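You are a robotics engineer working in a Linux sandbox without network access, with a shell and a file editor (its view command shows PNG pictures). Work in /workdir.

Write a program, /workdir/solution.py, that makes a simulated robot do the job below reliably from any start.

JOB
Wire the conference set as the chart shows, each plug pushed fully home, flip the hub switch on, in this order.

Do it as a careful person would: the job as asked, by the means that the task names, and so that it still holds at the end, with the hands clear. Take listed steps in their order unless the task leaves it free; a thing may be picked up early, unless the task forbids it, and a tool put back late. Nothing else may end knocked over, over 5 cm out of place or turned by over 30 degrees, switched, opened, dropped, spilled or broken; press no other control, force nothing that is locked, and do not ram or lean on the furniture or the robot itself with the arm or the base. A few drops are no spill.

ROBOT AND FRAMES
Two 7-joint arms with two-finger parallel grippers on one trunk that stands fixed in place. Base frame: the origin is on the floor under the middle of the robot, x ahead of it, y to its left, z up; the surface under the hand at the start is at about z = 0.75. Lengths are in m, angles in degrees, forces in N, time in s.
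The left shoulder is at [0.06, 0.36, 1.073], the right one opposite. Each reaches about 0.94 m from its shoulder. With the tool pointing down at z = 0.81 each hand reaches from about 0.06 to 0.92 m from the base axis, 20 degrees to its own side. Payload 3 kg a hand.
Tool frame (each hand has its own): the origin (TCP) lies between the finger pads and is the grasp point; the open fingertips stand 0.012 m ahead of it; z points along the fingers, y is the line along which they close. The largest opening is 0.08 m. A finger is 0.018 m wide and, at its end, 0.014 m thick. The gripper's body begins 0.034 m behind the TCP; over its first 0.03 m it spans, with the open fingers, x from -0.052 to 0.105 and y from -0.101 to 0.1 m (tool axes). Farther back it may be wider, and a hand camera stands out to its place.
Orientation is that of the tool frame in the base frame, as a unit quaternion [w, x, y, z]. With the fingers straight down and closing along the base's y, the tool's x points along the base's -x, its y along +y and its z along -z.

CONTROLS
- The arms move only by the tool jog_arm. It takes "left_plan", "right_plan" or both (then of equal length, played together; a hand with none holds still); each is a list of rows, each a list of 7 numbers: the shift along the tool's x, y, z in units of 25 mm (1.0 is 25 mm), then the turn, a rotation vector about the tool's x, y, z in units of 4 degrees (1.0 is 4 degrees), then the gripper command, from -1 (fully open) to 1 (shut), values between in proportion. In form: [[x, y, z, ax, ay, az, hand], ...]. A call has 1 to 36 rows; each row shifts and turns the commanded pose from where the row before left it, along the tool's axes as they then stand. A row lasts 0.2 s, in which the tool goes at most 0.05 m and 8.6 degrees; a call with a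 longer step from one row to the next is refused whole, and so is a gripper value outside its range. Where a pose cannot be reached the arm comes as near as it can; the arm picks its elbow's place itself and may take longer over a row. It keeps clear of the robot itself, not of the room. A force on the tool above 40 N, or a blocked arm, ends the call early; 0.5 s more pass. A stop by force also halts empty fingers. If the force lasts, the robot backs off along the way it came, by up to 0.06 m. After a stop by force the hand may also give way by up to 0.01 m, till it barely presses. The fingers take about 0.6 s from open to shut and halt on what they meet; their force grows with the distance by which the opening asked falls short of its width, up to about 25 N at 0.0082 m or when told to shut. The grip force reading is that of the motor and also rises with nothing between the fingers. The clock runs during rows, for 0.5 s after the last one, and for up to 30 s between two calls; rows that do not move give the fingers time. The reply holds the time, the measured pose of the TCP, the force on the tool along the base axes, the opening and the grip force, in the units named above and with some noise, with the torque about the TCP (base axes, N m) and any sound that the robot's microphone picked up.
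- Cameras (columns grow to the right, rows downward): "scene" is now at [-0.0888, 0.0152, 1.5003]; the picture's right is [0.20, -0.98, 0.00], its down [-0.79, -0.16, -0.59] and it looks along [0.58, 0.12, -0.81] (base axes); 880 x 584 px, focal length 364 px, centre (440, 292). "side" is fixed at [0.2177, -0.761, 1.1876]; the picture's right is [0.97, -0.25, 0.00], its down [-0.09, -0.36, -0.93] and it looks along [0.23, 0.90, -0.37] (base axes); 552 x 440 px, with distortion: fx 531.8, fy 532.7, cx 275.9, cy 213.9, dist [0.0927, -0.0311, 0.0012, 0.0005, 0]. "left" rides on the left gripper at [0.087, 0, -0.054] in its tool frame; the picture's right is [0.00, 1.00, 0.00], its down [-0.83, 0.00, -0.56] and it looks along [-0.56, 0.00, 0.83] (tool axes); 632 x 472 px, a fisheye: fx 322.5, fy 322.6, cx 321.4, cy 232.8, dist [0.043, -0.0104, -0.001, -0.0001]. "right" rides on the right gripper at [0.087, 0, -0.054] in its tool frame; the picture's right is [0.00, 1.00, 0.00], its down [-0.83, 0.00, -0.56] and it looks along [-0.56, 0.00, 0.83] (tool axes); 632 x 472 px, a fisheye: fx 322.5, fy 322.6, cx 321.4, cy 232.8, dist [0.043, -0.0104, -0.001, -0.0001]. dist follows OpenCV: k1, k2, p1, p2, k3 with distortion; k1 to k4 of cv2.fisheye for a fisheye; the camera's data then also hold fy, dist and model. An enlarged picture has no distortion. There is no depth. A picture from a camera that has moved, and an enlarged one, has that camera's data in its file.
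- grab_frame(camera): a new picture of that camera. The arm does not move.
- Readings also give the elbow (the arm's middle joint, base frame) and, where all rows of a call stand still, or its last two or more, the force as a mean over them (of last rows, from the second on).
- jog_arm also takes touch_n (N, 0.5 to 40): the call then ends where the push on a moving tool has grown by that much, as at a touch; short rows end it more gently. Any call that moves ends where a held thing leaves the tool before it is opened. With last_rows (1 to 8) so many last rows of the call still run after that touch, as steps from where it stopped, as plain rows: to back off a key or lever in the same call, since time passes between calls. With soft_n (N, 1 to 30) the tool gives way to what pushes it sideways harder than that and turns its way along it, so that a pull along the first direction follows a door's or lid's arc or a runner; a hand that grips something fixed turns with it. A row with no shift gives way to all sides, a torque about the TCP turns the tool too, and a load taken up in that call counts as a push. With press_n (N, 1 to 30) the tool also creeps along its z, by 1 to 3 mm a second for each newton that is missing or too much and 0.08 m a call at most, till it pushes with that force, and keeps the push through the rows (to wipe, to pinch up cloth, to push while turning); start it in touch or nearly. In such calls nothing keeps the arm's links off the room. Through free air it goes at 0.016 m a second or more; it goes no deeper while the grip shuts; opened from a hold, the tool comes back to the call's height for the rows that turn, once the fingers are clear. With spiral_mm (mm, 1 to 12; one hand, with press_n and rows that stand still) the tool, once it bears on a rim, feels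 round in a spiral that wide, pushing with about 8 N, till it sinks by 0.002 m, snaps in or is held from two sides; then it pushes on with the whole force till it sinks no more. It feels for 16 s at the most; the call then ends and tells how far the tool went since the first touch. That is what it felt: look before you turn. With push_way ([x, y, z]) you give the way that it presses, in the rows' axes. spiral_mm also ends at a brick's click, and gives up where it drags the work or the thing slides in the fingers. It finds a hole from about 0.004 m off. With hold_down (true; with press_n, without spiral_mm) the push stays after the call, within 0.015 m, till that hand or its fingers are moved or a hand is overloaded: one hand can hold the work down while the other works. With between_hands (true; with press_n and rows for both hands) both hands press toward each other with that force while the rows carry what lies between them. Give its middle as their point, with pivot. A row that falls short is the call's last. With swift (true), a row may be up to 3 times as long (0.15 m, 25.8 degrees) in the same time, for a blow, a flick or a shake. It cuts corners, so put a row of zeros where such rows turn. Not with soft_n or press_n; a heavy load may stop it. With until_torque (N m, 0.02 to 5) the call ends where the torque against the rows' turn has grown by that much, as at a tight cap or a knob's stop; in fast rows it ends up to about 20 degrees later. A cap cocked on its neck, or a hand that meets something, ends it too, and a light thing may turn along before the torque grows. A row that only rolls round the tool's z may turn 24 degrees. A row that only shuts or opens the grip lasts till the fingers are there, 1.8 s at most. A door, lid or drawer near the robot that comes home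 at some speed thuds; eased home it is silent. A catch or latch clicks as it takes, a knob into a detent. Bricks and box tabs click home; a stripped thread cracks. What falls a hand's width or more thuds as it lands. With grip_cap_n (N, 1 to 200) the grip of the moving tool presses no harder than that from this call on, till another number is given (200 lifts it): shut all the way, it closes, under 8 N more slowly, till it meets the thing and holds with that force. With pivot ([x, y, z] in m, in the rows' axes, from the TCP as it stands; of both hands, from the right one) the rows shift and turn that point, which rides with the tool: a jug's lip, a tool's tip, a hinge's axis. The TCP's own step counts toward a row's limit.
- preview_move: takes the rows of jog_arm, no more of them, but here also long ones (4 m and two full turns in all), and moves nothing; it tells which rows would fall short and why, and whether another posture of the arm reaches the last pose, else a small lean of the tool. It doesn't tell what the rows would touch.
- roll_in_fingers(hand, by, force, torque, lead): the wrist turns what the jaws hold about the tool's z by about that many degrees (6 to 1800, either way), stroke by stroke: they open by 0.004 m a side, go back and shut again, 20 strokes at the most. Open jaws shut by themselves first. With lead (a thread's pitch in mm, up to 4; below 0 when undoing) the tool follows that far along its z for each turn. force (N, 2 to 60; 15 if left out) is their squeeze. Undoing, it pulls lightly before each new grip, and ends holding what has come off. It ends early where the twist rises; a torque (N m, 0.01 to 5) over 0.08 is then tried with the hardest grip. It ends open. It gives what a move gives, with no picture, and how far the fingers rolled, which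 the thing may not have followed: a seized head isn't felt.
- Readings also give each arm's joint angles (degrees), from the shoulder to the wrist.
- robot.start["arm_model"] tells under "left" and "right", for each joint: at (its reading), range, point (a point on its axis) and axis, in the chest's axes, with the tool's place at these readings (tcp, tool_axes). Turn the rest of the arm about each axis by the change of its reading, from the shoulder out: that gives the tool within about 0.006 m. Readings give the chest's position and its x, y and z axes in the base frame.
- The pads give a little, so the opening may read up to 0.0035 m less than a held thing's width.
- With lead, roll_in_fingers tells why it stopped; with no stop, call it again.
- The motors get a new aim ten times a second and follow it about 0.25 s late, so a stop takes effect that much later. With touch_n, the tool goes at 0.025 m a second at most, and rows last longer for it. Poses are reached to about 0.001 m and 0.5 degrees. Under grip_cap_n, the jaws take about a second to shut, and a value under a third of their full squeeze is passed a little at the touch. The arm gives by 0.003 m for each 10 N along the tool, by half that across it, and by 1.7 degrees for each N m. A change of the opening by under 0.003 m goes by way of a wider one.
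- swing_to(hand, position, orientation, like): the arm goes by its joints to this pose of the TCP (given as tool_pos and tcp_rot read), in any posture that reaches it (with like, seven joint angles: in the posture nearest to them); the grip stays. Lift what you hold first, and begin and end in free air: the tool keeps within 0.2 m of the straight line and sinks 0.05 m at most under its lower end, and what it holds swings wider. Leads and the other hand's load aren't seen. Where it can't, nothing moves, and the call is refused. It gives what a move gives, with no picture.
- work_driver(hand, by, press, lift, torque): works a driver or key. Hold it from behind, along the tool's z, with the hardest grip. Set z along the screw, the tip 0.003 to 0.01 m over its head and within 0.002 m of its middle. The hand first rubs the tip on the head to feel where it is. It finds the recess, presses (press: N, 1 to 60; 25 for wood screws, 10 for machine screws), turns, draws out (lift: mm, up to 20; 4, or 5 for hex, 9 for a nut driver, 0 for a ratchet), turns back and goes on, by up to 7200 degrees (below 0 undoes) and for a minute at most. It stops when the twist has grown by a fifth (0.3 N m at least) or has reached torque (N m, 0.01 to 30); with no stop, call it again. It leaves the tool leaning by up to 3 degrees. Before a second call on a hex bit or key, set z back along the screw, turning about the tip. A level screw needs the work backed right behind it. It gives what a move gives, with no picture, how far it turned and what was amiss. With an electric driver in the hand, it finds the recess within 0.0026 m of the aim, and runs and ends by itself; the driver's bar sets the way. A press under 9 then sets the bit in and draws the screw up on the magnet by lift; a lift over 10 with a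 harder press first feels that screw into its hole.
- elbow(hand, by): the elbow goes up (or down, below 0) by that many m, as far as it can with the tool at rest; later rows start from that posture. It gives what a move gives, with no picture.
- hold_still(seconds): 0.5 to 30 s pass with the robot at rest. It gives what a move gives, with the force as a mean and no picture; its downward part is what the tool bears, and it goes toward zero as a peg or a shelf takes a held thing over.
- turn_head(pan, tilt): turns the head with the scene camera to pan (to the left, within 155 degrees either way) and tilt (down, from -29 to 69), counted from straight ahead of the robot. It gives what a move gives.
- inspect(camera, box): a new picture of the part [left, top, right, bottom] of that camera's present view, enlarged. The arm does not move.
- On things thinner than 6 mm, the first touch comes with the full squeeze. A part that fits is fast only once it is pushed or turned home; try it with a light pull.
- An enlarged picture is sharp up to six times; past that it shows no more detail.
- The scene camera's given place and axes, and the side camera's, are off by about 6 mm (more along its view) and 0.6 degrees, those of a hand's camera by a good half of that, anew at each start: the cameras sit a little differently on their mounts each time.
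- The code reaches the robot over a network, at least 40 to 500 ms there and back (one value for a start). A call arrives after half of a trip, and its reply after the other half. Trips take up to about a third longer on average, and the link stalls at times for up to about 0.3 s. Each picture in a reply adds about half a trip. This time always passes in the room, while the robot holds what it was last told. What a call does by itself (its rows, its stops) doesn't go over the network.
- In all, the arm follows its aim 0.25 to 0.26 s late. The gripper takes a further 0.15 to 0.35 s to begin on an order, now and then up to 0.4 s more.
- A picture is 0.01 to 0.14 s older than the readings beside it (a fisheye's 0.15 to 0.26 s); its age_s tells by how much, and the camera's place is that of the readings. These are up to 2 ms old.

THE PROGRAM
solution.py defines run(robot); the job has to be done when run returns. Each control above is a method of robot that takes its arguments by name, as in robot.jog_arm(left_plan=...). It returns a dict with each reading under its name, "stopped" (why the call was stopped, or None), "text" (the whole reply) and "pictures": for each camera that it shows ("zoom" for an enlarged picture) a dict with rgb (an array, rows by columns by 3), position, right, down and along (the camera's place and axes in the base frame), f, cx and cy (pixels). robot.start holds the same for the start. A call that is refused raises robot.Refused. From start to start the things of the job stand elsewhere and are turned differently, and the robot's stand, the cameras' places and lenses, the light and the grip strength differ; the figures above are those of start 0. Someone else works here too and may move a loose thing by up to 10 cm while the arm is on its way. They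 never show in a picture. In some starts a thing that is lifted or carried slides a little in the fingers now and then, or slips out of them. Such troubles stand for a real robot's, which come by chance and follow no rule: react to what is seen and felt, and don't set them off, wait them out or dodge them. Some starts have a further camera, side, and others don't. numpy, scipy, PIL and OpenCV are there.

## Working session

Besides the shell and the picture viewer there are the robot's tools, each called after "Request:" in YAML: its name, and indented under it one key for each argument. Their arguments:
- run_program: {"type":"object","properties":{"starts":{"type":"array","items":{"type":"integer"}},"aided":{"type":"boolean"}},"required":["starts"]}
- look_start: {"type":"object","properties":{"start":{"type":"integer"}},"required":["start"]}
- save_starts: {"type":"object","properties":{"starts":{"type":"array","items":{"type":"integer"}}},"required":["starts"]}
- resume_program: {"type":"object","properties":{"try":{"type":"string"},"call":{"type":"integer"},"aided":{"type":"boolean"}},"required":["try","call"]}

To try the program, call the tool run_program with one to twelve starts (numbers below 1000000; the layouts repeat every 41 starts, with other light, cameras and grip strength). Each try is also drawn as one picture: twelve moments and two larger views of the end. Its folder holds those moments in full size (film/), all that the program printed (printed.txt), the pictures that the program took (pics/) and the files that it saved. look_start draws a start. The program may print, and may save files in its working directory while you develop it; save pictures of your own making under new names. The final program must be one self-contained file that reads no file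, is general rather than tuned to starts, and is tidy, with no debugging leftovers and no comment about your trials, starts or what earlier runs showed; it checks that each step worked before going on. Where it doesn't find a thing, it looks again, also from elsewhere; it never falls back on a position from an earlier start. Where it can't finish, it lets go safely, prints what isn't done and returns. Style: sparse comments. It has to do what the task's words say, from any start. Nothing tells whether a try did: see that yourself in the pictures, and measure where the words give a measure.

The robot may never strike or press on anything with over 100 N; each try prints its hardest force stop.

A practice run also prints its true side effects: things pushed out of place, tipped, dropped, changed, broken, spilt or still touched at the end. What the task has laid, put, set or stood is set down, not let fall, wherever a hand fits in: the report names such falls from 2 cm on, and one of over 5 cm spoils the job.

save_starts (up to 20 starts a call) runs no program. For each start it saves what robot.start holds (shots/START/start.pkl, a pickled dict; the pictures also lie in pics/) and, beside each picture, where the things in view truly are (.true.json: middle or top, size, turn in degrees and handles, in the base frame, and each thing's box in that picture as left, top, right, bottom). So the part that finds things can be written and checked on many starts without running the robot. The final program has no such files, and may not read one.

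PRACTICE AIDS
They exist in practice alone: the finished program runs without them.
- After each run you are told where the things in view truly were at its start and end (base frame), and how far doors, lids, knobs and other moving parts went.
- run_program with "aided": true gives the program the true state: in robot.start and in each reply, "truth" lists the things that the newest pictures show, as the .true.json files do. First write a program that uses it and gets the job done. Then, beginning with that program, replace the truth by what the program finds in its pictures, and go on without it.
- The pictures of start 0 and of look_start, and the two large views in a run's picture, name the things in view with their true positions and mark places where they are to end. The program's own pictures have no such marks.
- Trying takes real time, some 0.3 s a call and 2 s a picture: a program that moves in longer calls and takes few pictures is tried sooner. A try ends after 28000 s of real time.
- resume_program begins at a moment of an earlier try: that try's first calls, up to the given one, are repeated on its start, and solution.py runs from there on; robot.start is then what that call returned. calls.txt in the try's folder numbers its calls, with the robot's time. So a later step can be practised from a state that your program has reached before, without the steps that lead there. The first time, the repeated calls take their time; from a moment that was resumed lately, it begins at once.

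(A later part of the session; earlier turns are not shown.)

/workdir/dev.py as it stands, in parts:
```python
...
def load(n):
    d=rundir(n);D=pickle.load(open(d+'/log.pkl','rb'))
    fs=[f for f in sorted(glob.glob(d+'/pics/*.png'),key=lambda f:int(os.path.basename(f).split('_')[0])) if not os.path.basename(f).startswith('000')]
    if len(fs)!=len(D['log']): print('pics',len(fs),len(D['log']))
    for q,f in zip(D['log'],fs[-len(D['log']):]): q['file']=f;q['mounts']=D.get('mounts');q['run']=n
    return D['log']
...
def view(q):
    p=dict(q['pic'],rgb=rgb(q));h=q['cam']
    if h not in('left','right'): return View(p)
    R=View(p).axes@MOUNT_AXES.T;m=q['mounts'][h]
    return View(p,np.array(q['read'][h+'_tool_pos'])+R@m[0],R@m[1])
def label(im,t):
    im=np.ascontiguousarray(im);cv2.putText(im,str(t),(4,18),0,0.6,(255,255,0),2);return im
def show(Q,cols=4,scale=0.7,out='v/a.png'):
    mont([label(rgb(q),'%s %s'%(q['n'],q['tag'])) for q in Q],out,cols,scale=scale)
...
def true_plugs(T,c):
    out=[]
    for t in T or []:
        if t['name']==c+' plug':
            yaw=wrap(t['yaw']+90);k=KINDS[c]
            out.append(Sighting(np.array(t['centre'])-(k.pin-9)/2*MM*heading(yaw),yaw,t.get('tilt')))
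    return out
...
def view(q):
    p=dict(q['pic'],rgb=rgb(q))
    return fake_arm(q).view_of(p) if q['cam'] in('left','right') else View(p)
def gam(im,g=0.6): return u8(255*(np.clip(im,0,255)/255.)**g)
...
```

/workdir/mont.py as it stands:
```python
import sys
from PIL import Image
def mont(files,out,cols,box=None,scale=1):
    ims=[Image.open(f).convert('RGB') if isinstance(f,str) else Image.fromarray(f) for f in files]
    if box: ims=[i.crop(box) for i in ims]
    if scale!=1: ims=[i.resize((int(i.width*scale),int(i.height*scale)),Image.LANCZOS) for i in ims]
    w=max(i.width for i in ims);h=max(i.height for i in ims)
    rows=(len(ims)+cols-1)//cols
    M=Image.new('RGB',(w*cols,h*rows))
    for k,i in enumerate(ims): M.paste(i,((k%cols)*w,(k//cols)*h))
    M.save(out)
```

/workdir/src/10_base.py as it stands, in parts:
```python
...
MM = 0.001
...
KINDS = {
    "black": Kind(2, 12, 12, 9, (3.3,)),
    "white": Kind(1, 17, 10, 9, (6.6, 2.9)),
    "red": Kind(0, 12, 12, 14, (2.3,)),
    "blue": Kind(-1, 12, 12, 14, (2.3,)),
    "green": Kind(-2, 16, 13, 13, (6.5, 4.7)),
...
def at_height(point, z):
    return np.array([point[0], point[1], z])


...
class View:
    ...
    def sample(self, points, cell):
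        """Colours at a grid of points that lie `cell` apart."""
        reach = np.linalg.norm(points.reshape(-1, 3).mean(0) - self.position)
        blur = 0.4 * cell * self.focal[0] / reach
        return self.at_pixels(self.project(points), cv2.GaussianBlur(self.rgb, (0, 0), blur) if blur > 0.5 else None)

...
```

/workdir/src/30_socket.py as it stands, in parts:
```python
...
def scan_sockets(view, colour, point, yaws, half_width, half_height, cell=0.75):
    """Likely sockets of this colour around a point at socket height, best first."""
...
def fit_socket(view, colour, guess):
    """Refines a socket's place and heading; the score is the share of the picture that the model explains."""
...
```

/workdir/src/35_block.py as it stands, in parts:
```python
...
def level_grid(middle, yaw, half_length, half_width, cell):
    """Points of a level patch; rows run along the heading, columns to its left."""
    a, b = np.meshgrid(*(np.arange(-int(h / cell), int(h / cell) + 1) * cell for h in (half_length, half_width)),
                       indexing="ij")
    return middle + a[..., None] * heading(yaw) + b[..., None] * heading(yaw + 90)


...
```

```bash
cd /workdir && cat src/e3.py; echo ------; cat src/e4.py; echo ------; cat src/e5.py; echo; cat t1.py
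```

```text
def run(robot):
    robot=Rec(robot)
    A={h:Arm(robot,h) for h in ('left','right')}
    try: main(robot,A)
    finally: robot.dump(mounts={h:a.mount for h,a in A.items()})
def park(a):
    a.follow([(at_height(a.aim,max(a.aim[2],0.86)),a.aim_axes),(np.array([0.45,0.33*a.sign,1.1]),tool_axes())],width=0.03,still=1,step=0.048)
def main(robot,A):
    for a in A.values():
        park(a);robot.tag='cal';print(a.calibrate())
    whole=View(robot.start['pictures']['scene'])
    def scene():
        robot.tag='scene'
        return View(zoom(robot,'scene',whole,whole.project(np.array([[x,y,0.76] for x in (0.33,0.68) for y in (-0.42,0.5)]))))
    v=scene();S={}
    for c in KINDS:
        S[c]=distinct([s for y in np.arange(-0.35,0.5,0.16) for s in scan_sockets(v,c,np.array([0.585,y,0.782]),[-14,-7,0,7,14],0.085,0.045)],0.02)[:4]
        print(c,[(s.point[:2].round(3).tolist(),s.yaw,round(s.score,2)) for s in S[c]])
    cur=None
    for c in ['red','blue','white','green','black']:
        k=KINDS[c]
        socks=sorted(S[c][:2],key=lambda s:abs(s.point[1]))
        socks=socks[::-1]
        for i,s in enumerate(socks):
            robot.tag='truth';robot.grab_frame(camera='scene')
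            P=[t for t in robot.truth if t['name']==c+' plug' and t['centre'][2]<0.775]
            if len(P)<2-i:
                park(cur);cur=None;scene();P=[t for t in robot.truth if t['name']==c+' plug' and t['centre'][2]<0.775]
            print(c,[(t['centre'],t['yaw']+90,t['tilt'],t['size']) for t in robot.truth if c+' plug' in t['name']])
            t=max(P,key=lambda t:t['centre'][1]*np.sign(s.point[1]-socks[1-i].point[1]))
            p=np.array(t['centre']);yaw=wrap(t['yaw']+90)
            if abs(yaw)>90: yaw=wrap(yaw+180)
            a=A['left' if p[1]+s.point[1]-yaw*0.002>0 else 'right']
            if cur and cur is not a: park(cur)
            cur=a
            pitch=18 if c=='green' and i==0 else 0
            L=(k.body+k.pin+k.boot)*MM
            front=p+(L/2-k.pin*MM)*heading(yaw);back=0.017
            g=at_height(front-back*heading(yaw),0.764);R=tool_axes(yaw,pitch)
            a.go([0.43,p[1],0.97],tool_axes(),still=1,width=0.08);robot.tag='survey';a.look(at_height(p,0.756),0.2)
            a.go(g+[0,0,0.07]-0.01*heading(yaw),R,width=(k.width+8)*MM,still=1);robot.tag='hover '+c;a.look(p,0.05)
            a.go(g+[0,0,0.016],still=1);a.settle(g+[0,0,0.016],0.0008,UP)
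            a.shift([0,0,-0.022],touch_n=3,step=0.002);say(a,'touch');print(a.joints)
            tz=a.position[2]-(0.0122+0.005*np.sin(np.radians(pitch)))
            if abs(tz-TABLE)<0.002: a.table=tz
            a.shift([0,0,0.001]);a.set_width(0);say(a,'shut')
            dz=a.position[2]-a.table-k.height*MM/2
            robot.tag='held0 '+c;a.look(a.position,0.03)
            s=s._replace(point=at_height(s.point,a.table+SOCKET_HEIGHT))
            st=at_height(s.point-0.06*heading(s.yaw)-0.045*a.sign*heading(s.yaw+90),0.86)
            a.follow([(at_height(a.aim,0.82),R),(st,tool_axes(s.yaw,pitch))],step=0.02,still=1);say(a,'standoff')
            robot.tag='standoff '+c;s2=find_socket(a.look(s.point,0.06),c,s,0.025,0.02)
            if s2 is None:
                a.go(st+[0,0.06*-a.sign,0.02],still=1);s2=find_socket(a.look(s.point,0.06),c,s,0.025,0.02);print('beside')
            print(s,s2);s=s2;u=heading(s.yaw)
            home=s.point-back*u+[0,0,dz];pre=home-(k.pin+8)*MM*u
            robot.tag='held1 '+c;a.look(a.position,0.03);a.follow([(pre-0.01*u+0.025*UP,tool_axes(s.yaw,pitch)),(pre,tool_axes(s.yaw,pitch))],step=0.02,still=1);a.settle(pre,0.0005,u);say(a,'pre');print(a.joints,'home',home)
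            robot.tag='pre '+c;v=a.look(a.position,0.03);v.hide(a.position-dz*UP+box_corners((-20,18+k.pin),(-9,9),(-6,4))@frame(s.yaw).T*MM);v.hide(a.position-dz*UP+box_corners((-20,18),(-9,9),(-6,8))@frame(s.yaw).T*MM);print(fit_socket(v,c,s))
            a.shift(0.014*u,touch_n=2.5,step=0.002);say(a,'gap %.1f'%((home-a.position)@u*1000))
            for j in range(20):
                a.shift(0.003*u);say(a,'gap %.1f'%((home-a.position)@u*1000))
                if -a.force@u>17: break
            a.go(a.position);a.set_width((k.width+8)*MM);say(a,'open')
            robot.tag='in '+c;a.look(a.position,0.04)
            a.follow([(a.aim+[0,0,0.03]-0.005*u,a.aim_axes),(a.aim+[0,0,0.06]-0.06*u,a.aim_axes)],step=0.02);say(a,'away')
    park(cur);scene()
------
def run(robot):
    robot=Rec(robot)
    A={h:Arm(robot,h) for h in ('left','right')}
    try: main(robot,A)
    finally: robot.dump(mounts={h:a.mount for h,a in A.items()})
def park(a):
    a.follow([(at_height(a.aim,max(a.aim[2],0.86)),a.aim_axes),(np.array([0.45,0.33*a.sign,1.1]),tool_axes())],width=0.03,still=1,step=0.048)
def block(robot,a,b):
    def see(b):
        a.go(at_height(b.point+[-0.03,0.05,0],0.93),tool_axes(),width=0.08,still=1);robot.tag='block'
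        b=find_block(a.look(b.point,0.11),b.point,0.06,b.yaw+np.arange(-30,31,5));print(b);return b
    b=see(b)
    if b.point[1]<0.35:
        R=tool_axes(-90,10);p=b.point+[0.010,0,0]
        a.follow([(at_height(p+[0,0.07,0],0.88),R),(p+[0,0,0.035],R),(p+[0,0,0.02],R)],width=0.02,still=1);print(a.joints)
        a.shift([0,0,-0.015],touch_n=4,step=0.002);say(a,'top')
        robot.tag='scene';robot.grab_frame(camera='scene')
        a.shift([0,0,-0.004]);say(a,'press')
        for i in range(6):
            a.go(a.aim+[0,0.013,0],tool_axes(-90-b.yaw*(i+1)/6,10),step=0.005);say(a,'drag')
        a.shift([0,0,0.06]);b=see(b._replace(point=b.point+[0,0.04,0]))
        if b.point[1]<0.35: return
    R=tool_axes(b.yaw,-12)
    a.follow([(b.point+[0,0,0.07],R),(b.point+[0,0,0.022],R)],still=1);a.settle(b.point+[0,0,0.022],0.001,UP)
    a.go(b.point-[0,0,0.006],touch_n=4,step=0.004);say(a,'down');print(a.joints)
    a.set_width(0);say(a,'shut')
    a.shift([0,0,0.14],step=0.015,still=3);say(a,'lift');robot.tag='wide';a.look()
    R=tool_axes(0,-12)
    a.follow([(np.array([0.70,0.40,0.94]),R),(np.array([0.55,0.39,0.94]),R),(np.array([0.55,0.39,0.81]),R)],step=0.015,still=3);say(a,'over');print(a.joints)
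    robot.tag='scene';robot.grab_frame(camera='scene')
    a.shift([0,0,-0.025],touch_n=4,step=0.002);say(a,'set')
    a.set_width(0.08);a.shift([0,0,0.1]);park(a)
def main(robot,A):
    for a in A.values():
        park(a);robot.tag='cal';print(a.calibrate())
    whole=View(robot.start['pictures']['scene'])
    def scene():
        robot.tag='scene'
        return View(zoom(robot,'scene',whole,whole.project(np.array([[x,y,0.76] for x in (0.33,0.68) for y in (-0.42,0.5)]))))
    v=scene();S={}
    b=find_block(whole,np.array([0.72,0.38,0.806]),0.17,np.arange(-60,61,5))
    if b.point[0]>0.7:
        block(robot,A['left'],b);scene();return
    for c in KINDS:
        S[c]=distinct([s for y in np.arange(-0.35,0.5,0.16) for s in scan_sockets(v,c,np.array([0.585,y,0.782]),[-14,-7,0,7,14],0.085,0.045)],0.02)[:4]
    cur=None
    for c in ['black','white','green']:
            k=KINDS[c]
            s=min(S[c][:2],key=lambda s:abs(s.point[1]))
            robot.tag='truth';robot.grab_frame(camera='scene')
            P=[t for t in robot.truth if t['name']==c+' plug' and t['centre'][2]<0.775]
            t=min(P,key=lambda t:abs(t['centre'][1]-s.point[1]))
            p=np.array(t['centre']);yaw=wrap(t['yaw']+90)
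            if abs(yaw)>90: yaw=wrap(yaw+180)
            a=A['left' if p[1]>0 else 'right']
            pitch=0
            L=(k.body+k.pin+k.boot)*MM
            front=p+(L/2-k.pin*MM)*heading(yaw);back=0.017
            g=at_height(front-back*heading(yaw),0.764);R=tool_axes(yaw,pitch)
            ys=yaw-np.sign(yaw)*90
            a.go(g+[0,0,0.19],tool_axes(ys,10),width=0.08);a.go(g+[0,0,0.07]-0.06*heading(ys),still=1);robot.tag='side '+c;a.look(p,0.035)
            a.go(g+[0,0,0.13]+0.01*heading(yaw),tool_axes(yaw,-25),width=0.08,still=1);robot.tag='top '+c;a.look(p,0.035)
            a.go(g+[0,0,0.08]-0.005*heading(yaw),R,width=(k.width+7)*MM,still=1);robot.tag='hover '+c;a.look(p,0.075)
            a.go(g+[0,0,0.016],still=1);a.settle(g+[0,0,0.016],0.0008,UP)
            a.shift([0,0,-0.022],touch_n=3,step=0.002);say(a,'touch');print(a.joints)
            tz=a.position[2]-(0.0122+0.005*np.sin(np.radians(pitch)))
            if abs(tz-TABLE)<0.002: a.table=tz
            a.shift([0,0,0.001]);a.set_width(0);say(a,'shut')
            dz=a.position[2]-a.table-k.height*MM/2
            robot.tag='held0 '+c;a.look(a.position,0.03)
            s=s._replace(point=at_height(s.point,a.table+SOCKET_HEIGHT))
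            st=at_height(s.point-0.06*heading(s.yaw)+0.045*a.sign*heading(s.yaw+90),0.86)
            a.follow([(at_height(a.aim,0.82),R),(st,tool_axes(s.yaw,pitch))],step=0.02,still=1);say(a,'standoff')
            robot.tag='standoff '+c;s=find_socket(a.look(s.point,0.06),c,s,0.025,0.02)
            print(s);u=heading(s.yaw);l=heading(s.yaw+90)
            home=s.point-back*u+[0,0,dz];pre=home-(k.pin+6)*MM*u
            robot.tag='held1 '+c;a.look(a.position,0.03);a.follow([(pre-0.01*u+0.025*UP,tool_axes(s.yaw,pitch)),(pre,tool_axes(s.yaw,pitch))],step=0.02,still=1);a.settle(pre,0.0005,u);say(a,'pre')
            robot.tag='pre '+c;v=a.look(a.position,0.03)
            for o in [(0,0),(1.2,0),(-1.2,0),(2.4,0),(-2.4,0),(0,1.2),(0,-1.2),(0,2.4),(0,-2.4)]:
                q=pre+(o[0]*l+o[1]*UP)*MM
                a.go(q);a.settle(q,0.0004,u,tries=2);e0=(a.position-pre)@frame(s.yaw)*1000
                ok=a.shift(0.012*u,touch_n=6,step=0.002)
                print(c,o,'from',e0.round(1),'to',((a.position-home)@frame(s.yaw)*1000).round(1),a.force,ok,'snap' in a.reply['text'])
                a.go(a.aim+((pre-a.aim)@u)*u)
            q=pre+(2.5*l+2.5*UP+3*u)*MM;a.go(q);t0=a.reply['clock']
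            a.follow([],still=3,press_n=15,spiral_mm=6,push_way=(a.aim_axes.T@u).tolist());say(a,'spiral');print(a.reply['text'][-500:],a.reply['clock']-t0,((a.position-home)@frame(s.yaw)*1000).round(1))
            a.shift(0.003*u);say(a,'push');a.go(a.position)
            for j in range(4): a.shift(-0.001*u);say(a,'pull')
            a.shift(0.008*u,touch_n=20,step=0.002);say(a,'push')
            a.go(a.position);a.set_width((k.width+7)*MM);say(a,'open')
            robot.tag='in '+c;a.look(a.position,0.04)
            a.follow([(a.aim+[0,0,0.03]-0.005*u,a.aim_axes),(a.aim+[0,0,0.06]-0.02*u,a.aim_axes)],step=0.02,still=1);say(a,'away')
            robot.tag='after '+c;a.look(s.point,0.04);a.shift([-0.05,0,0])
            park(a)
    scene()
------
def run(robot):
    robot=Rec(robot)
    A={h:Arm(robot,h) for h in ('left','right')}
    try: main(robot,A)
    finally: robot.dump(mounts={h:a.mount for h,a in A.items()})
def park(a):
    a.follow([(at_height(a.aim,max(a.aim[2],0.86)),a.aim_axes),(np.array([0.45,0.35*a.sign,1.2]),tool_axes())],width=0.03,still=1,step=0.048)
def block(robot,a,b,hub):
    def see(b):
        p=at_height(b.point+[-0.03,0,0],0.93);p[1]=hub+0.35
        a.go(p,tool_axes(),width=0.08,still=1);robot.tag='block'
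        b=find_block(a.look(b.point,0.11),b.point,0.06,b.yaw+np.arange(-40,41,5));print(b);return b
    a.go([0.55,hub+0.35,1.0]);b=see(b)
    if b.point[1]<hub+0.335:
        R=tool_axes(-90,15);ext=0.038*np.cos(np.radians(b.yaw))+0.044*abs(np.sin(np.radians(b.yaw)))
        p=b.point+[0.004,-ext-0.010,0]
        a.go(b.point+[0,0.03,0.08],R,width=0.0);print(a.joints,a.reply['left_elbow'])
        t=a.reply['clock'];a.reply=robot.elbow(hand='left',by=0.1);say(a,'elbow %.1f'%t);print(a.joints,a.reply['left_elbow'])
        a.go(b.point+[0.004,-0.01,0.022])
        a.follow([(p+[0,0,0.022],R),(p+[0,0,0.002],R)],touch_n=5,step=0.005);say(a,'hook');print(a.joints,a.reply['left_elbow'])
        robot.tag='scene';robot.grab_frame(camera='scene')
        for i in range(4):
            a.shift([0,(hub+0.31-p[1])/4,0],step=0.005);say(a,'drag')
        print(a.joints,a.reply['left_elbow'])
        a.follow([(a.position+[0,-0.004,0],R),(a.position+[0,0,0.07],R)]);b=see(b._replace(point=b.point+[0,0.04,0]))
def main(robot,A):
    robot.turn_head(pan=3,tilt=52)
    for a in A.values():
        park(a);robot.tag='cal';a.calibrate()
    robot.tag='whole';whole=View(robot.grab_frame(camera='scene')['pictures']['scene']);T=robot.truth
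    hub=[t for t in T if t['name']=='hub switch'][0]['centre'][1]+0.054
    robot.tag='scene';v=View(zoom(robot,'scene',whole,whole.project(np.array([[x,y+hub,0.76] for x in (0.33,0.68) for y in (-0.47,0.47)]))))
    for a in A.values():
        robot.tag='survey';a.look(np.array([0.48,hub+0.2*a.sign,0.756]),0.27)
    for c in ['black','white','green']:
        k=KINDS[c]
        P=sorted([t for t in T if t['name']==c+' plug'],key=lambda t:-t['centre'][1])
        for t in {'black':P[:1],'white':P,'green':P[1:]}[c]:
            p=np.array(t['centre']);yaw=wrap(t['yaw']+90)
            if abs(yaw)>90: yaw=wrap(yaw+180)
            a=A['left' if c!='green' else 'right']
            pitch={'black':0,'white':8,'green':16}[c]
            if c=='green': park(A['left'])
            g=at_height(p-0.005*heading(yaw),0.764);R=tool_axes(yaw,pitch)
            a.go(g+[0,0,0.08]-0.015*heading(yaw),tool_axes(yaw,0),width=(k.width+7)*MM,still=1,step=0.048);robot.tag='hover '+c;a.look(p,0.075)
            if a.reply['stopped'] or 'leant' in a.reply['text']: say(a,c)
            if c=='green':
                a.go(g+[0,0,0.02],R,still=1);say(a,c);print(a.joints,np.degrees(Rotation.from_matrix(a.axes.T@R).as_rotvec()).round(1))
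    b=find_block(whole,np.array([0.72,0.38,0.806]),0.17,np.arange(-60,61,5))
    if b.point[0]>0.7: block(robot,A['left'],b,hub)

exec(open('dev.py').read())
Q=[q for d in sorted(glob.glob('runs/009_*'))+['runs/007_start3','runs/006_start3'] for q in load(d)]
ims=[]
for q in Q:
    if q['tag']=='whole': T=q['truth']
    if q['tag']=='scene' and q['pic']['f']>600:
        v=view(q);t0=time.time();g=level_grid(np.array([0.43,0.03,0.756]),0,0.15,0.5,1.5*MM);sh=lead_shares(v,g,1.5*MM,0.03);line=q['run'][-3:]
        for c in KINDS:
            F=match_plugs(v,c,g,1.5*MM,sh[c]);P=true_plugs(q['truth'],c)
            line+=' | '+c[:3]
            for f in F[:3]:
                p=min(P,key=lambda p:np.linalg.norm(p.point-f.point));d=np.linalg.norm(p.point-f.point)
                line+=' %.2f(%d)'%(f.score,wrap(f.yaw-p.yaw)) if d<0.03 else ' X%.2f'%f.score
        print(line,round(time.time()-t0,1))
        ims.append(u8(np.stack([sh['white'],sh['black'],sh['red']+sh['green']+sh['blue']],-1)[::-1,::-1],255))
mont(ims[:8],'v/a.png',2);ims=[]
for q in Q:
    if q['tag'].startswith('hover'):
        c=q['tag'].split()[1];v=view(q);P=true_plugs(q['truth'],c);tp=np.array(q['read'][q['cam']+'_tool_pos'])
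        p=min(P,key=lambda p:np.linalg.norm(p.point[:2]-tp[:2]));t0=time.time()
        g=level_grid(at_height(p.point+[.0033,.0021,0],0.75+KINDS[c].height/2*MM),0,0.075,0.075,0.75*MM);sh=lead_shares(v,g,0.75*MM,0.03)
        F=match_plugs(v,c,g,0.75*MM,sh[c]);f=F[0]
        print(q['run'][-3:],c,((f.point-p.point)@frame(p.yaw)*1000).round(1),f.yaw-p.yaw,[round(f.score,2) for f in F],round(time.time()-t0,1),end=' || ')
        if c in('white','black'):
            sh=lead_shares(v,g,0.75*MM,0.03);ims.append(u8(np.stack([sh['white'],sh['black'],sh['red']+sh['green']+sh['blue']],-1)[::-1,::-1],255))
mont(ims,'v/b.png',9)
```

```bash
cd /workdir && cat > t2.py <<'E'
exec(open('dev.py').read())
Q=load('runs/007_start3')
print([(i,q['tag']) for i,q in enumerate(Q)])
show([q for q in Q if q['tag'].split()[0] in('hover','held0','standoff','pre','in','after')],6,0.45,'v/a.png')
Q=load('runs/009_start43')
show([q for q in Q if q['tag']=='scene'][:1],1,1.6,'v/b.png')
E
python t2.py
```

```text
[(0, 'cal'), (1, 'cal'), (2, 'scene'), (3, 'truth'), (4, 'side black'), (5, 'top black'), (6, 'hover black'), (7, 'held0 black'), (8, 'standoff black'), (9, 'held1 black'), (10, 'pre black'), (11, 'in black'), (12, 'after black'), (13, 'truth'), (14, 'side white'), (15, 'top white'), (16, 'hover white'), (17, 'held0 white'), (18, 'standoff white'), (19, 'held1 white'), (20, 'pre white'), (21, 'in white'), (22, 'after white'), (23, 'truth'), (24, 'side green'), (25, 'top green'), (26, 'hover green'), (27, 'held0 green'), (28, 'standoff green'), (29, 'held1 green'), (30, 'pre green'), (31, 'in green'), (32, 'after green'), (33, 'scene')]
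```

View /workdir/v/a.png

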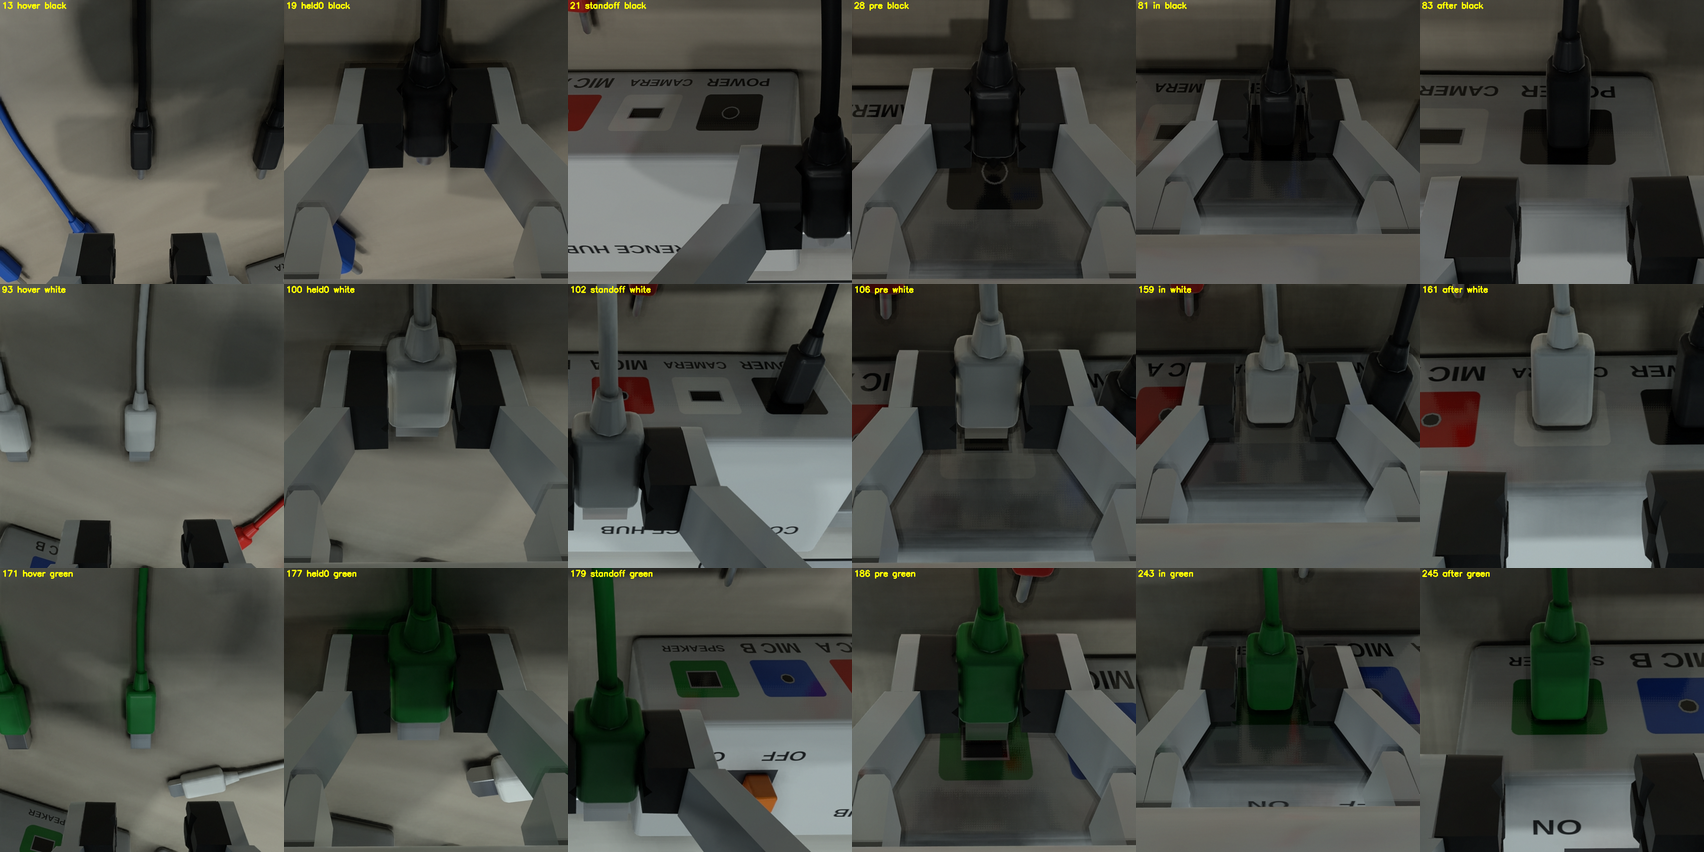

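View /workdir/v/b.png

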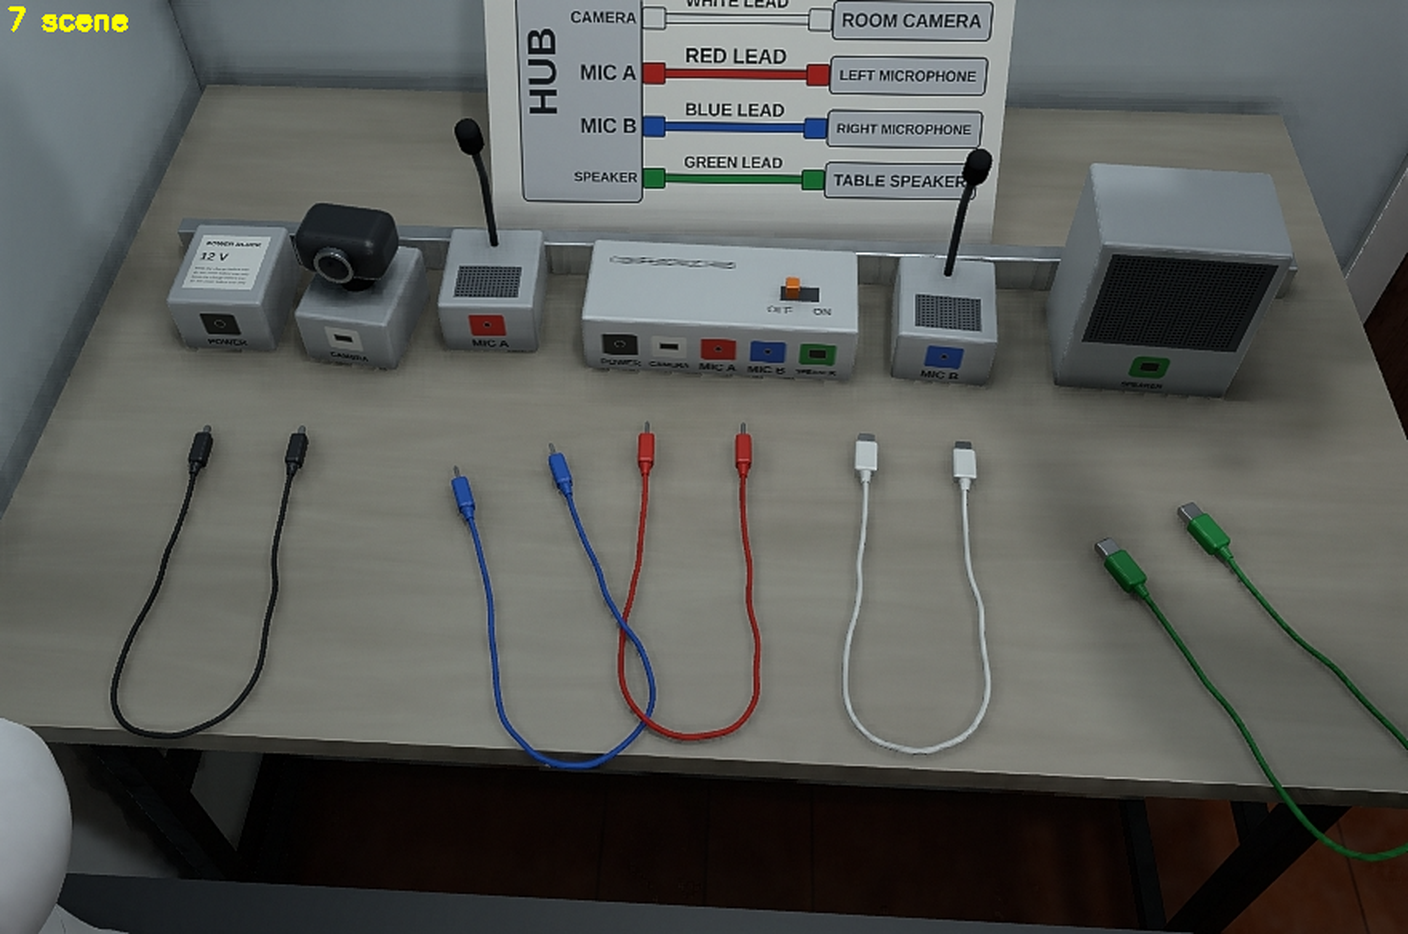

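```bash
cd /workdir && cat > t2.py <<'E'
exec(open('dev.py').read())
Q=[q for d in sorted(glob.glob('runs/009_*'))+['runs/007_start3','runs/006_start3'] for q in load(d)]
ims={}
for q in Q:
    if q['tag'].startswith('hover'):
        c=q['tag'].split()[1];v=view(q);P=true_plugs(q['truth'],c);tp=np.array(q['read'][q['cam']+'_tool_pos'])
        p=min(P,key=lambda p:np.linalg.norm(p.point[:2]-tp[:2]))
        g=level_grid(at_height(p.point,0.75+KINDS[c].height*MM-0.7*MM),p.yaw,0.03,0.018,0.25*MM)
        im=gam(v.sample(g,0.25*MM))[::-1,::-1].copy()
        w=KINDS[c].width*2
        for a in(-56,56):
            for b in (-1,1): cv2.line(im,(72+b*60,120+a),(72+b*72,120+a),(255,255,0))
        for b in(-w,w): cv2.line(im,(72+b,0),(72+b,12),(255,255,0))
        ims.setdefault(c,[]).append(im)
mont(ims['black'][:10]+ims['white'][:17]+ims['green'][:5]+ims['red'][:2]+ims['blue'][:2],'v/a.png',12)
E
python t2.py
```

```text
(no output)
```

View /workdir/v/a.png

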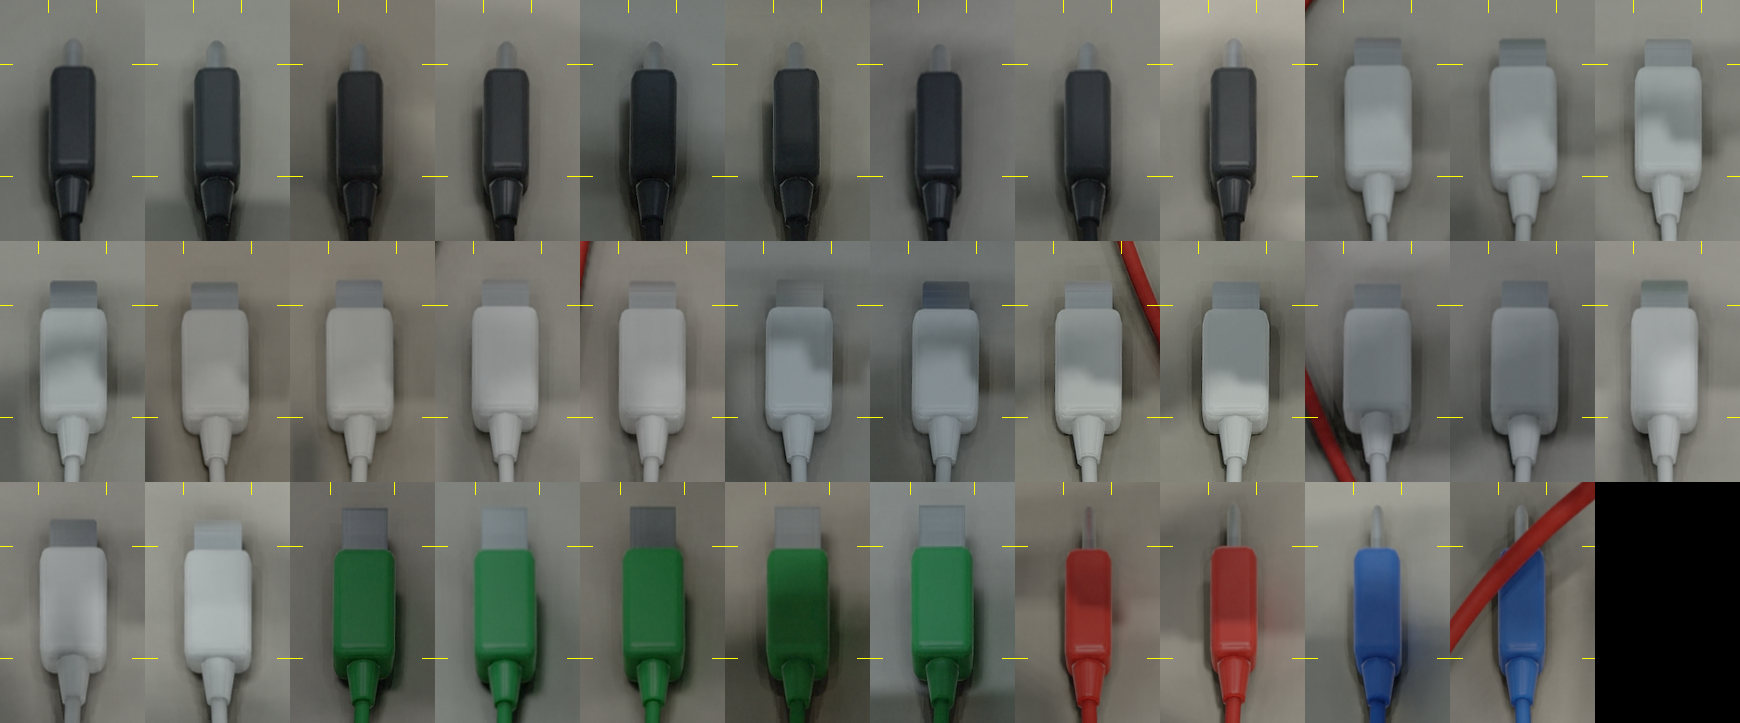

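```bash
cd /workdir && python - <<'E'
import json,glob
f=sorted(glob.glob('shots/2/**/*scene*.true.json',recursive=True))
print(f)
T=json.load(open(f[0]))
T=T if isinstance(T,list) else T.get('things',T)
for t in T: print(t if 'plug' not in t['name'] else t['name'])
E
ls runs/009_start43; sed -n 1,200p t3.py | head -40
```

```text
['shots/2/pics/000_scene.true.json']
{'name': 'black lead', 'centre': [0.344, 0.359, 0.752], 'corners': [[0.257, 0.388, 0.752], [0.267, 0.322, 0.752], [0.459, 0.327, 0.756], [0.456, 0.399, 0.756]], 'top_z': 0.756, 'box': [218, 305, 277, 401]}
black plug
black plug
{'name': 'white lead', 'centre': [0.358, -0.125, 0.752], 'corners': [[0.279, -0.154, 0.752], [0.47, -0.167, 0.755], [0.474, -0.095, 0.755], [0.275, -0.088, 0.752]], 'top_z': 0.755, 'box': [471, 292, 521, 383]}
white plug
white plug
{'name': 'red lead', 'centre': [0.36, 0.027, 0.753], 'corners': [[0.277, 0.055, 0.756], [0.277, -0.008, 0.753], [0.475, -0.005, 0.756], [0.472, 0.067, 0.756]], 'top_z': 0.756, 'box': [395, 293, 444, 385]}
red plug
red plug
{'name': 'blue lead', 'centre': [0.333, 0.114, 0.753], 'corners': [[0.247, 0.118, 0.752], [0.275, 0.053, 0.752], [0.451, 0.121, 0.756], [0.426, 0.189, 0.756]], 'top_z': 0.756, 'box': [340, 304, 409, 398]}
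blue plug
blue plug
{'name': 'green lead', 'centre': [0.302, -0.366, 0.752], 'corners': [[0.213, -0.373, 0.75], [0.244, -0.431, 0.752], [0.419, -0.344, 0.756], [0.385, -0.281, 0.756]], 'top_z': 0.756, 'box': [570, 308, 667, 404]}
green plug
green plug
{'name': 'hub switch', 'centre': [0.611, -0.038, 0.814], 'handles': [[0.611, -0.038, 0.815]], 'moves': 'slides', 'axis': [-0.02, -1.0, 0.0], 'now': 0.0, 'shut_open': [0.0, 0.012], 'box': [443, 224, 448, 232]}
calls.txt
film
film.png
log.pkl
pics
printed.txt
solution.py
import pickle,time
exec(''.join(open('src/'+f).read() for f in ('10_base.py','20_mount.py','30_socket.py')))
np.set_printoptions(precision=4,suppress=True,linewidth=200)
L=pickle.load(open('runs/003_start3/log.pkl','rb'));L4=pickle.load(open('runs/004_start3/log.pkl','rb'))
M={}
for q in [L4[1],L4[2],L4[3],L[1],L[12]]:
    t=time.time();m=fit_mount(q,q['w'])
    if m is None: print('none');continue
    print(q['h'],q['w'],m[0]*1000,np.degrees(Rotation.from_matrix(MOUNT_AXES.T@m[1]).as_rotvec()),time.time()-t);M[q['h']]=m
def mk(q):
    v=View(q);R=v.axes@MOUNT_AXES.T;m=M[q['h']]
    return View(q,q['tp']+R@m[0],R@m[1])
for q in L:
    if q['tag']!='hub':continue
    v=mk(q);o=[];t=time.time()
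    for c,k in KINDS.items():
        s=find_socket(v,c,Socket(np.array([0.585,0.017+k.slot*0.038,0.7829 if q['h']=='right' else 0.7816]),5,0))
        o.append('None' if s is None else '%.1f %.1f %.1f %.2f'%(s.point[0]*1000,s.point[1]*1000-k.slot*38,s.yaw,s.score))
    print(q['h'],' | '.join(o),round(time.time()-t,1))
for i,c,y in ((7,'blue',-0.15),(8,'blue',-0.15),(9,'green',-0.296),(10,'green',-0.296),(18,'red',0.2),(19,'red',0.2),(20,'white',0.3),(21,'white',0.3),(22,'black',0.39),(23,'black',0.39)):
    print(c,find_socket(mk(L[i]),c,Socket(np.array([0.585,y,0.7829 if i<11 else 0.7816]),0,0),0.03))
```

```bash
cd /workdir && cat > t2.py <<'E'
exec(open('dev.py').read())
ims=[]
for d in sorted(glob.glob('runs/009_*')):
    Q=load(d);T=[q for q in Q if q['tag']=='whole'][0]['truth']
    hub=[t for t in T if t['name']=='hub switch'][0]['centre'][1]+0.054
    v=view([q for q in Q if q['tag']=='scene'][0])
    g=level_grid(np.array([0.61,hub+0.03,0.806]),0,0.085,0.45,1*MM)
    ims.append(label(gam(v.sample(g,0.8*MM))[::-1,::-1],d[-2:]))
    line=d[-2:]
    for c,y in dict(black=.385,white=.287,red=.187,blue=-.173,green=-.313).items():
        S=scan_sockets(v,c,np.array([0.585,hub+y,0.782]),[-14,-7,0,7,14],0.06,0.04)
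        if S:
            s=fit_socket(v,c,S[0]);line+=' | %s %.3f %.3f %d %.0f %.2f %.2f'%(c[:3],s.point[0],s.point[1]-hub,S[0].yaw,s.yaw,S[0].score,s.score)
    print(line)
mont(ims,'v/a.png',2)
E
python t2.py
```

```text
41 | whi 0.562 0.299 7 7 0.97 0.95 | red 0.578 0.186 0 1 0.96 0.94 | blu 0.575 -0.177 0 -1 0.93 0.92 | gre 0.562 -0.300 0 3 0.93 0.95
43 | bla 0.587 0.387 0 0 0.98 0.95 | whi 0.577 0.286 -7 -7 0.97 0.96 | red 0.597 0.176 0 3 0.95 0.95 | blu 0.583 -0.182 -7 -4 0.92 0.93 | gre 0.580 -0.338 0 -2 0.92 0.96
46 | bla 0.591 0.385 0 -2 0.97 0.95 | whi 0.588 0.272 0 -2 0.95 0.96 | red 0.584 0.178 -14 -11 0.94 0.96 | blu 0.590 -0.182 0 -3 0.92 0.93 | gre 0.578 -0.307 0 3 0.90 0.94
50 | bla 0.565 0.390 14 11 0.96 0.93 | whi 0.571 0.269 0 -0 0.96 0.95 | red 0.569 0.177 0 -4 0.95 0.94 | blu 0.562 -0.151 0 -1 0.92 0.92 | gre 0.561 -0.310 7 7 0.92 0.94
52 | bla 0.569 0.396 -7 -6 0.95 0.95 | whi 0.580 0.286 -7 -5 0.95 0.96 | red 0.582 0.185 -7 -6 0.96 0.95 | blu 0.583 -0.157 0 2 0.90 0.94 | gre 0.571 -0.309 0 4 0.92 0.96
54 | whi 0.592 0.285 0 -1 0.93 0.98 | red 0.595 0.157 14 16 0.95 0.98 | blu 0.576 -0.187 -7 -7 0.91 0.96 | gre 0.598 -0.328 0 -1 0.91 0.97
56 | whi 0.575 0.291 0 -1 0.94 0.94 | red 0.594 0.181 0 -1 0.95 0.95 | blu 0.589 -0.184 7 5 0.92 0.91 | gre 0.599 -0.333 0 0 0.92 0.95
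58 | bla 0.577 0.399 7 6 0.98 0.95 | whi 0.588 0.290 7 7 0.96 0.96 | red 0.579 0.173 0 0 0.96 0.96 | blu 0.566 -0.172 0 -3 0.91 0.92 | gre 0.591 -0.311 0 -0 0.93 0.95
```

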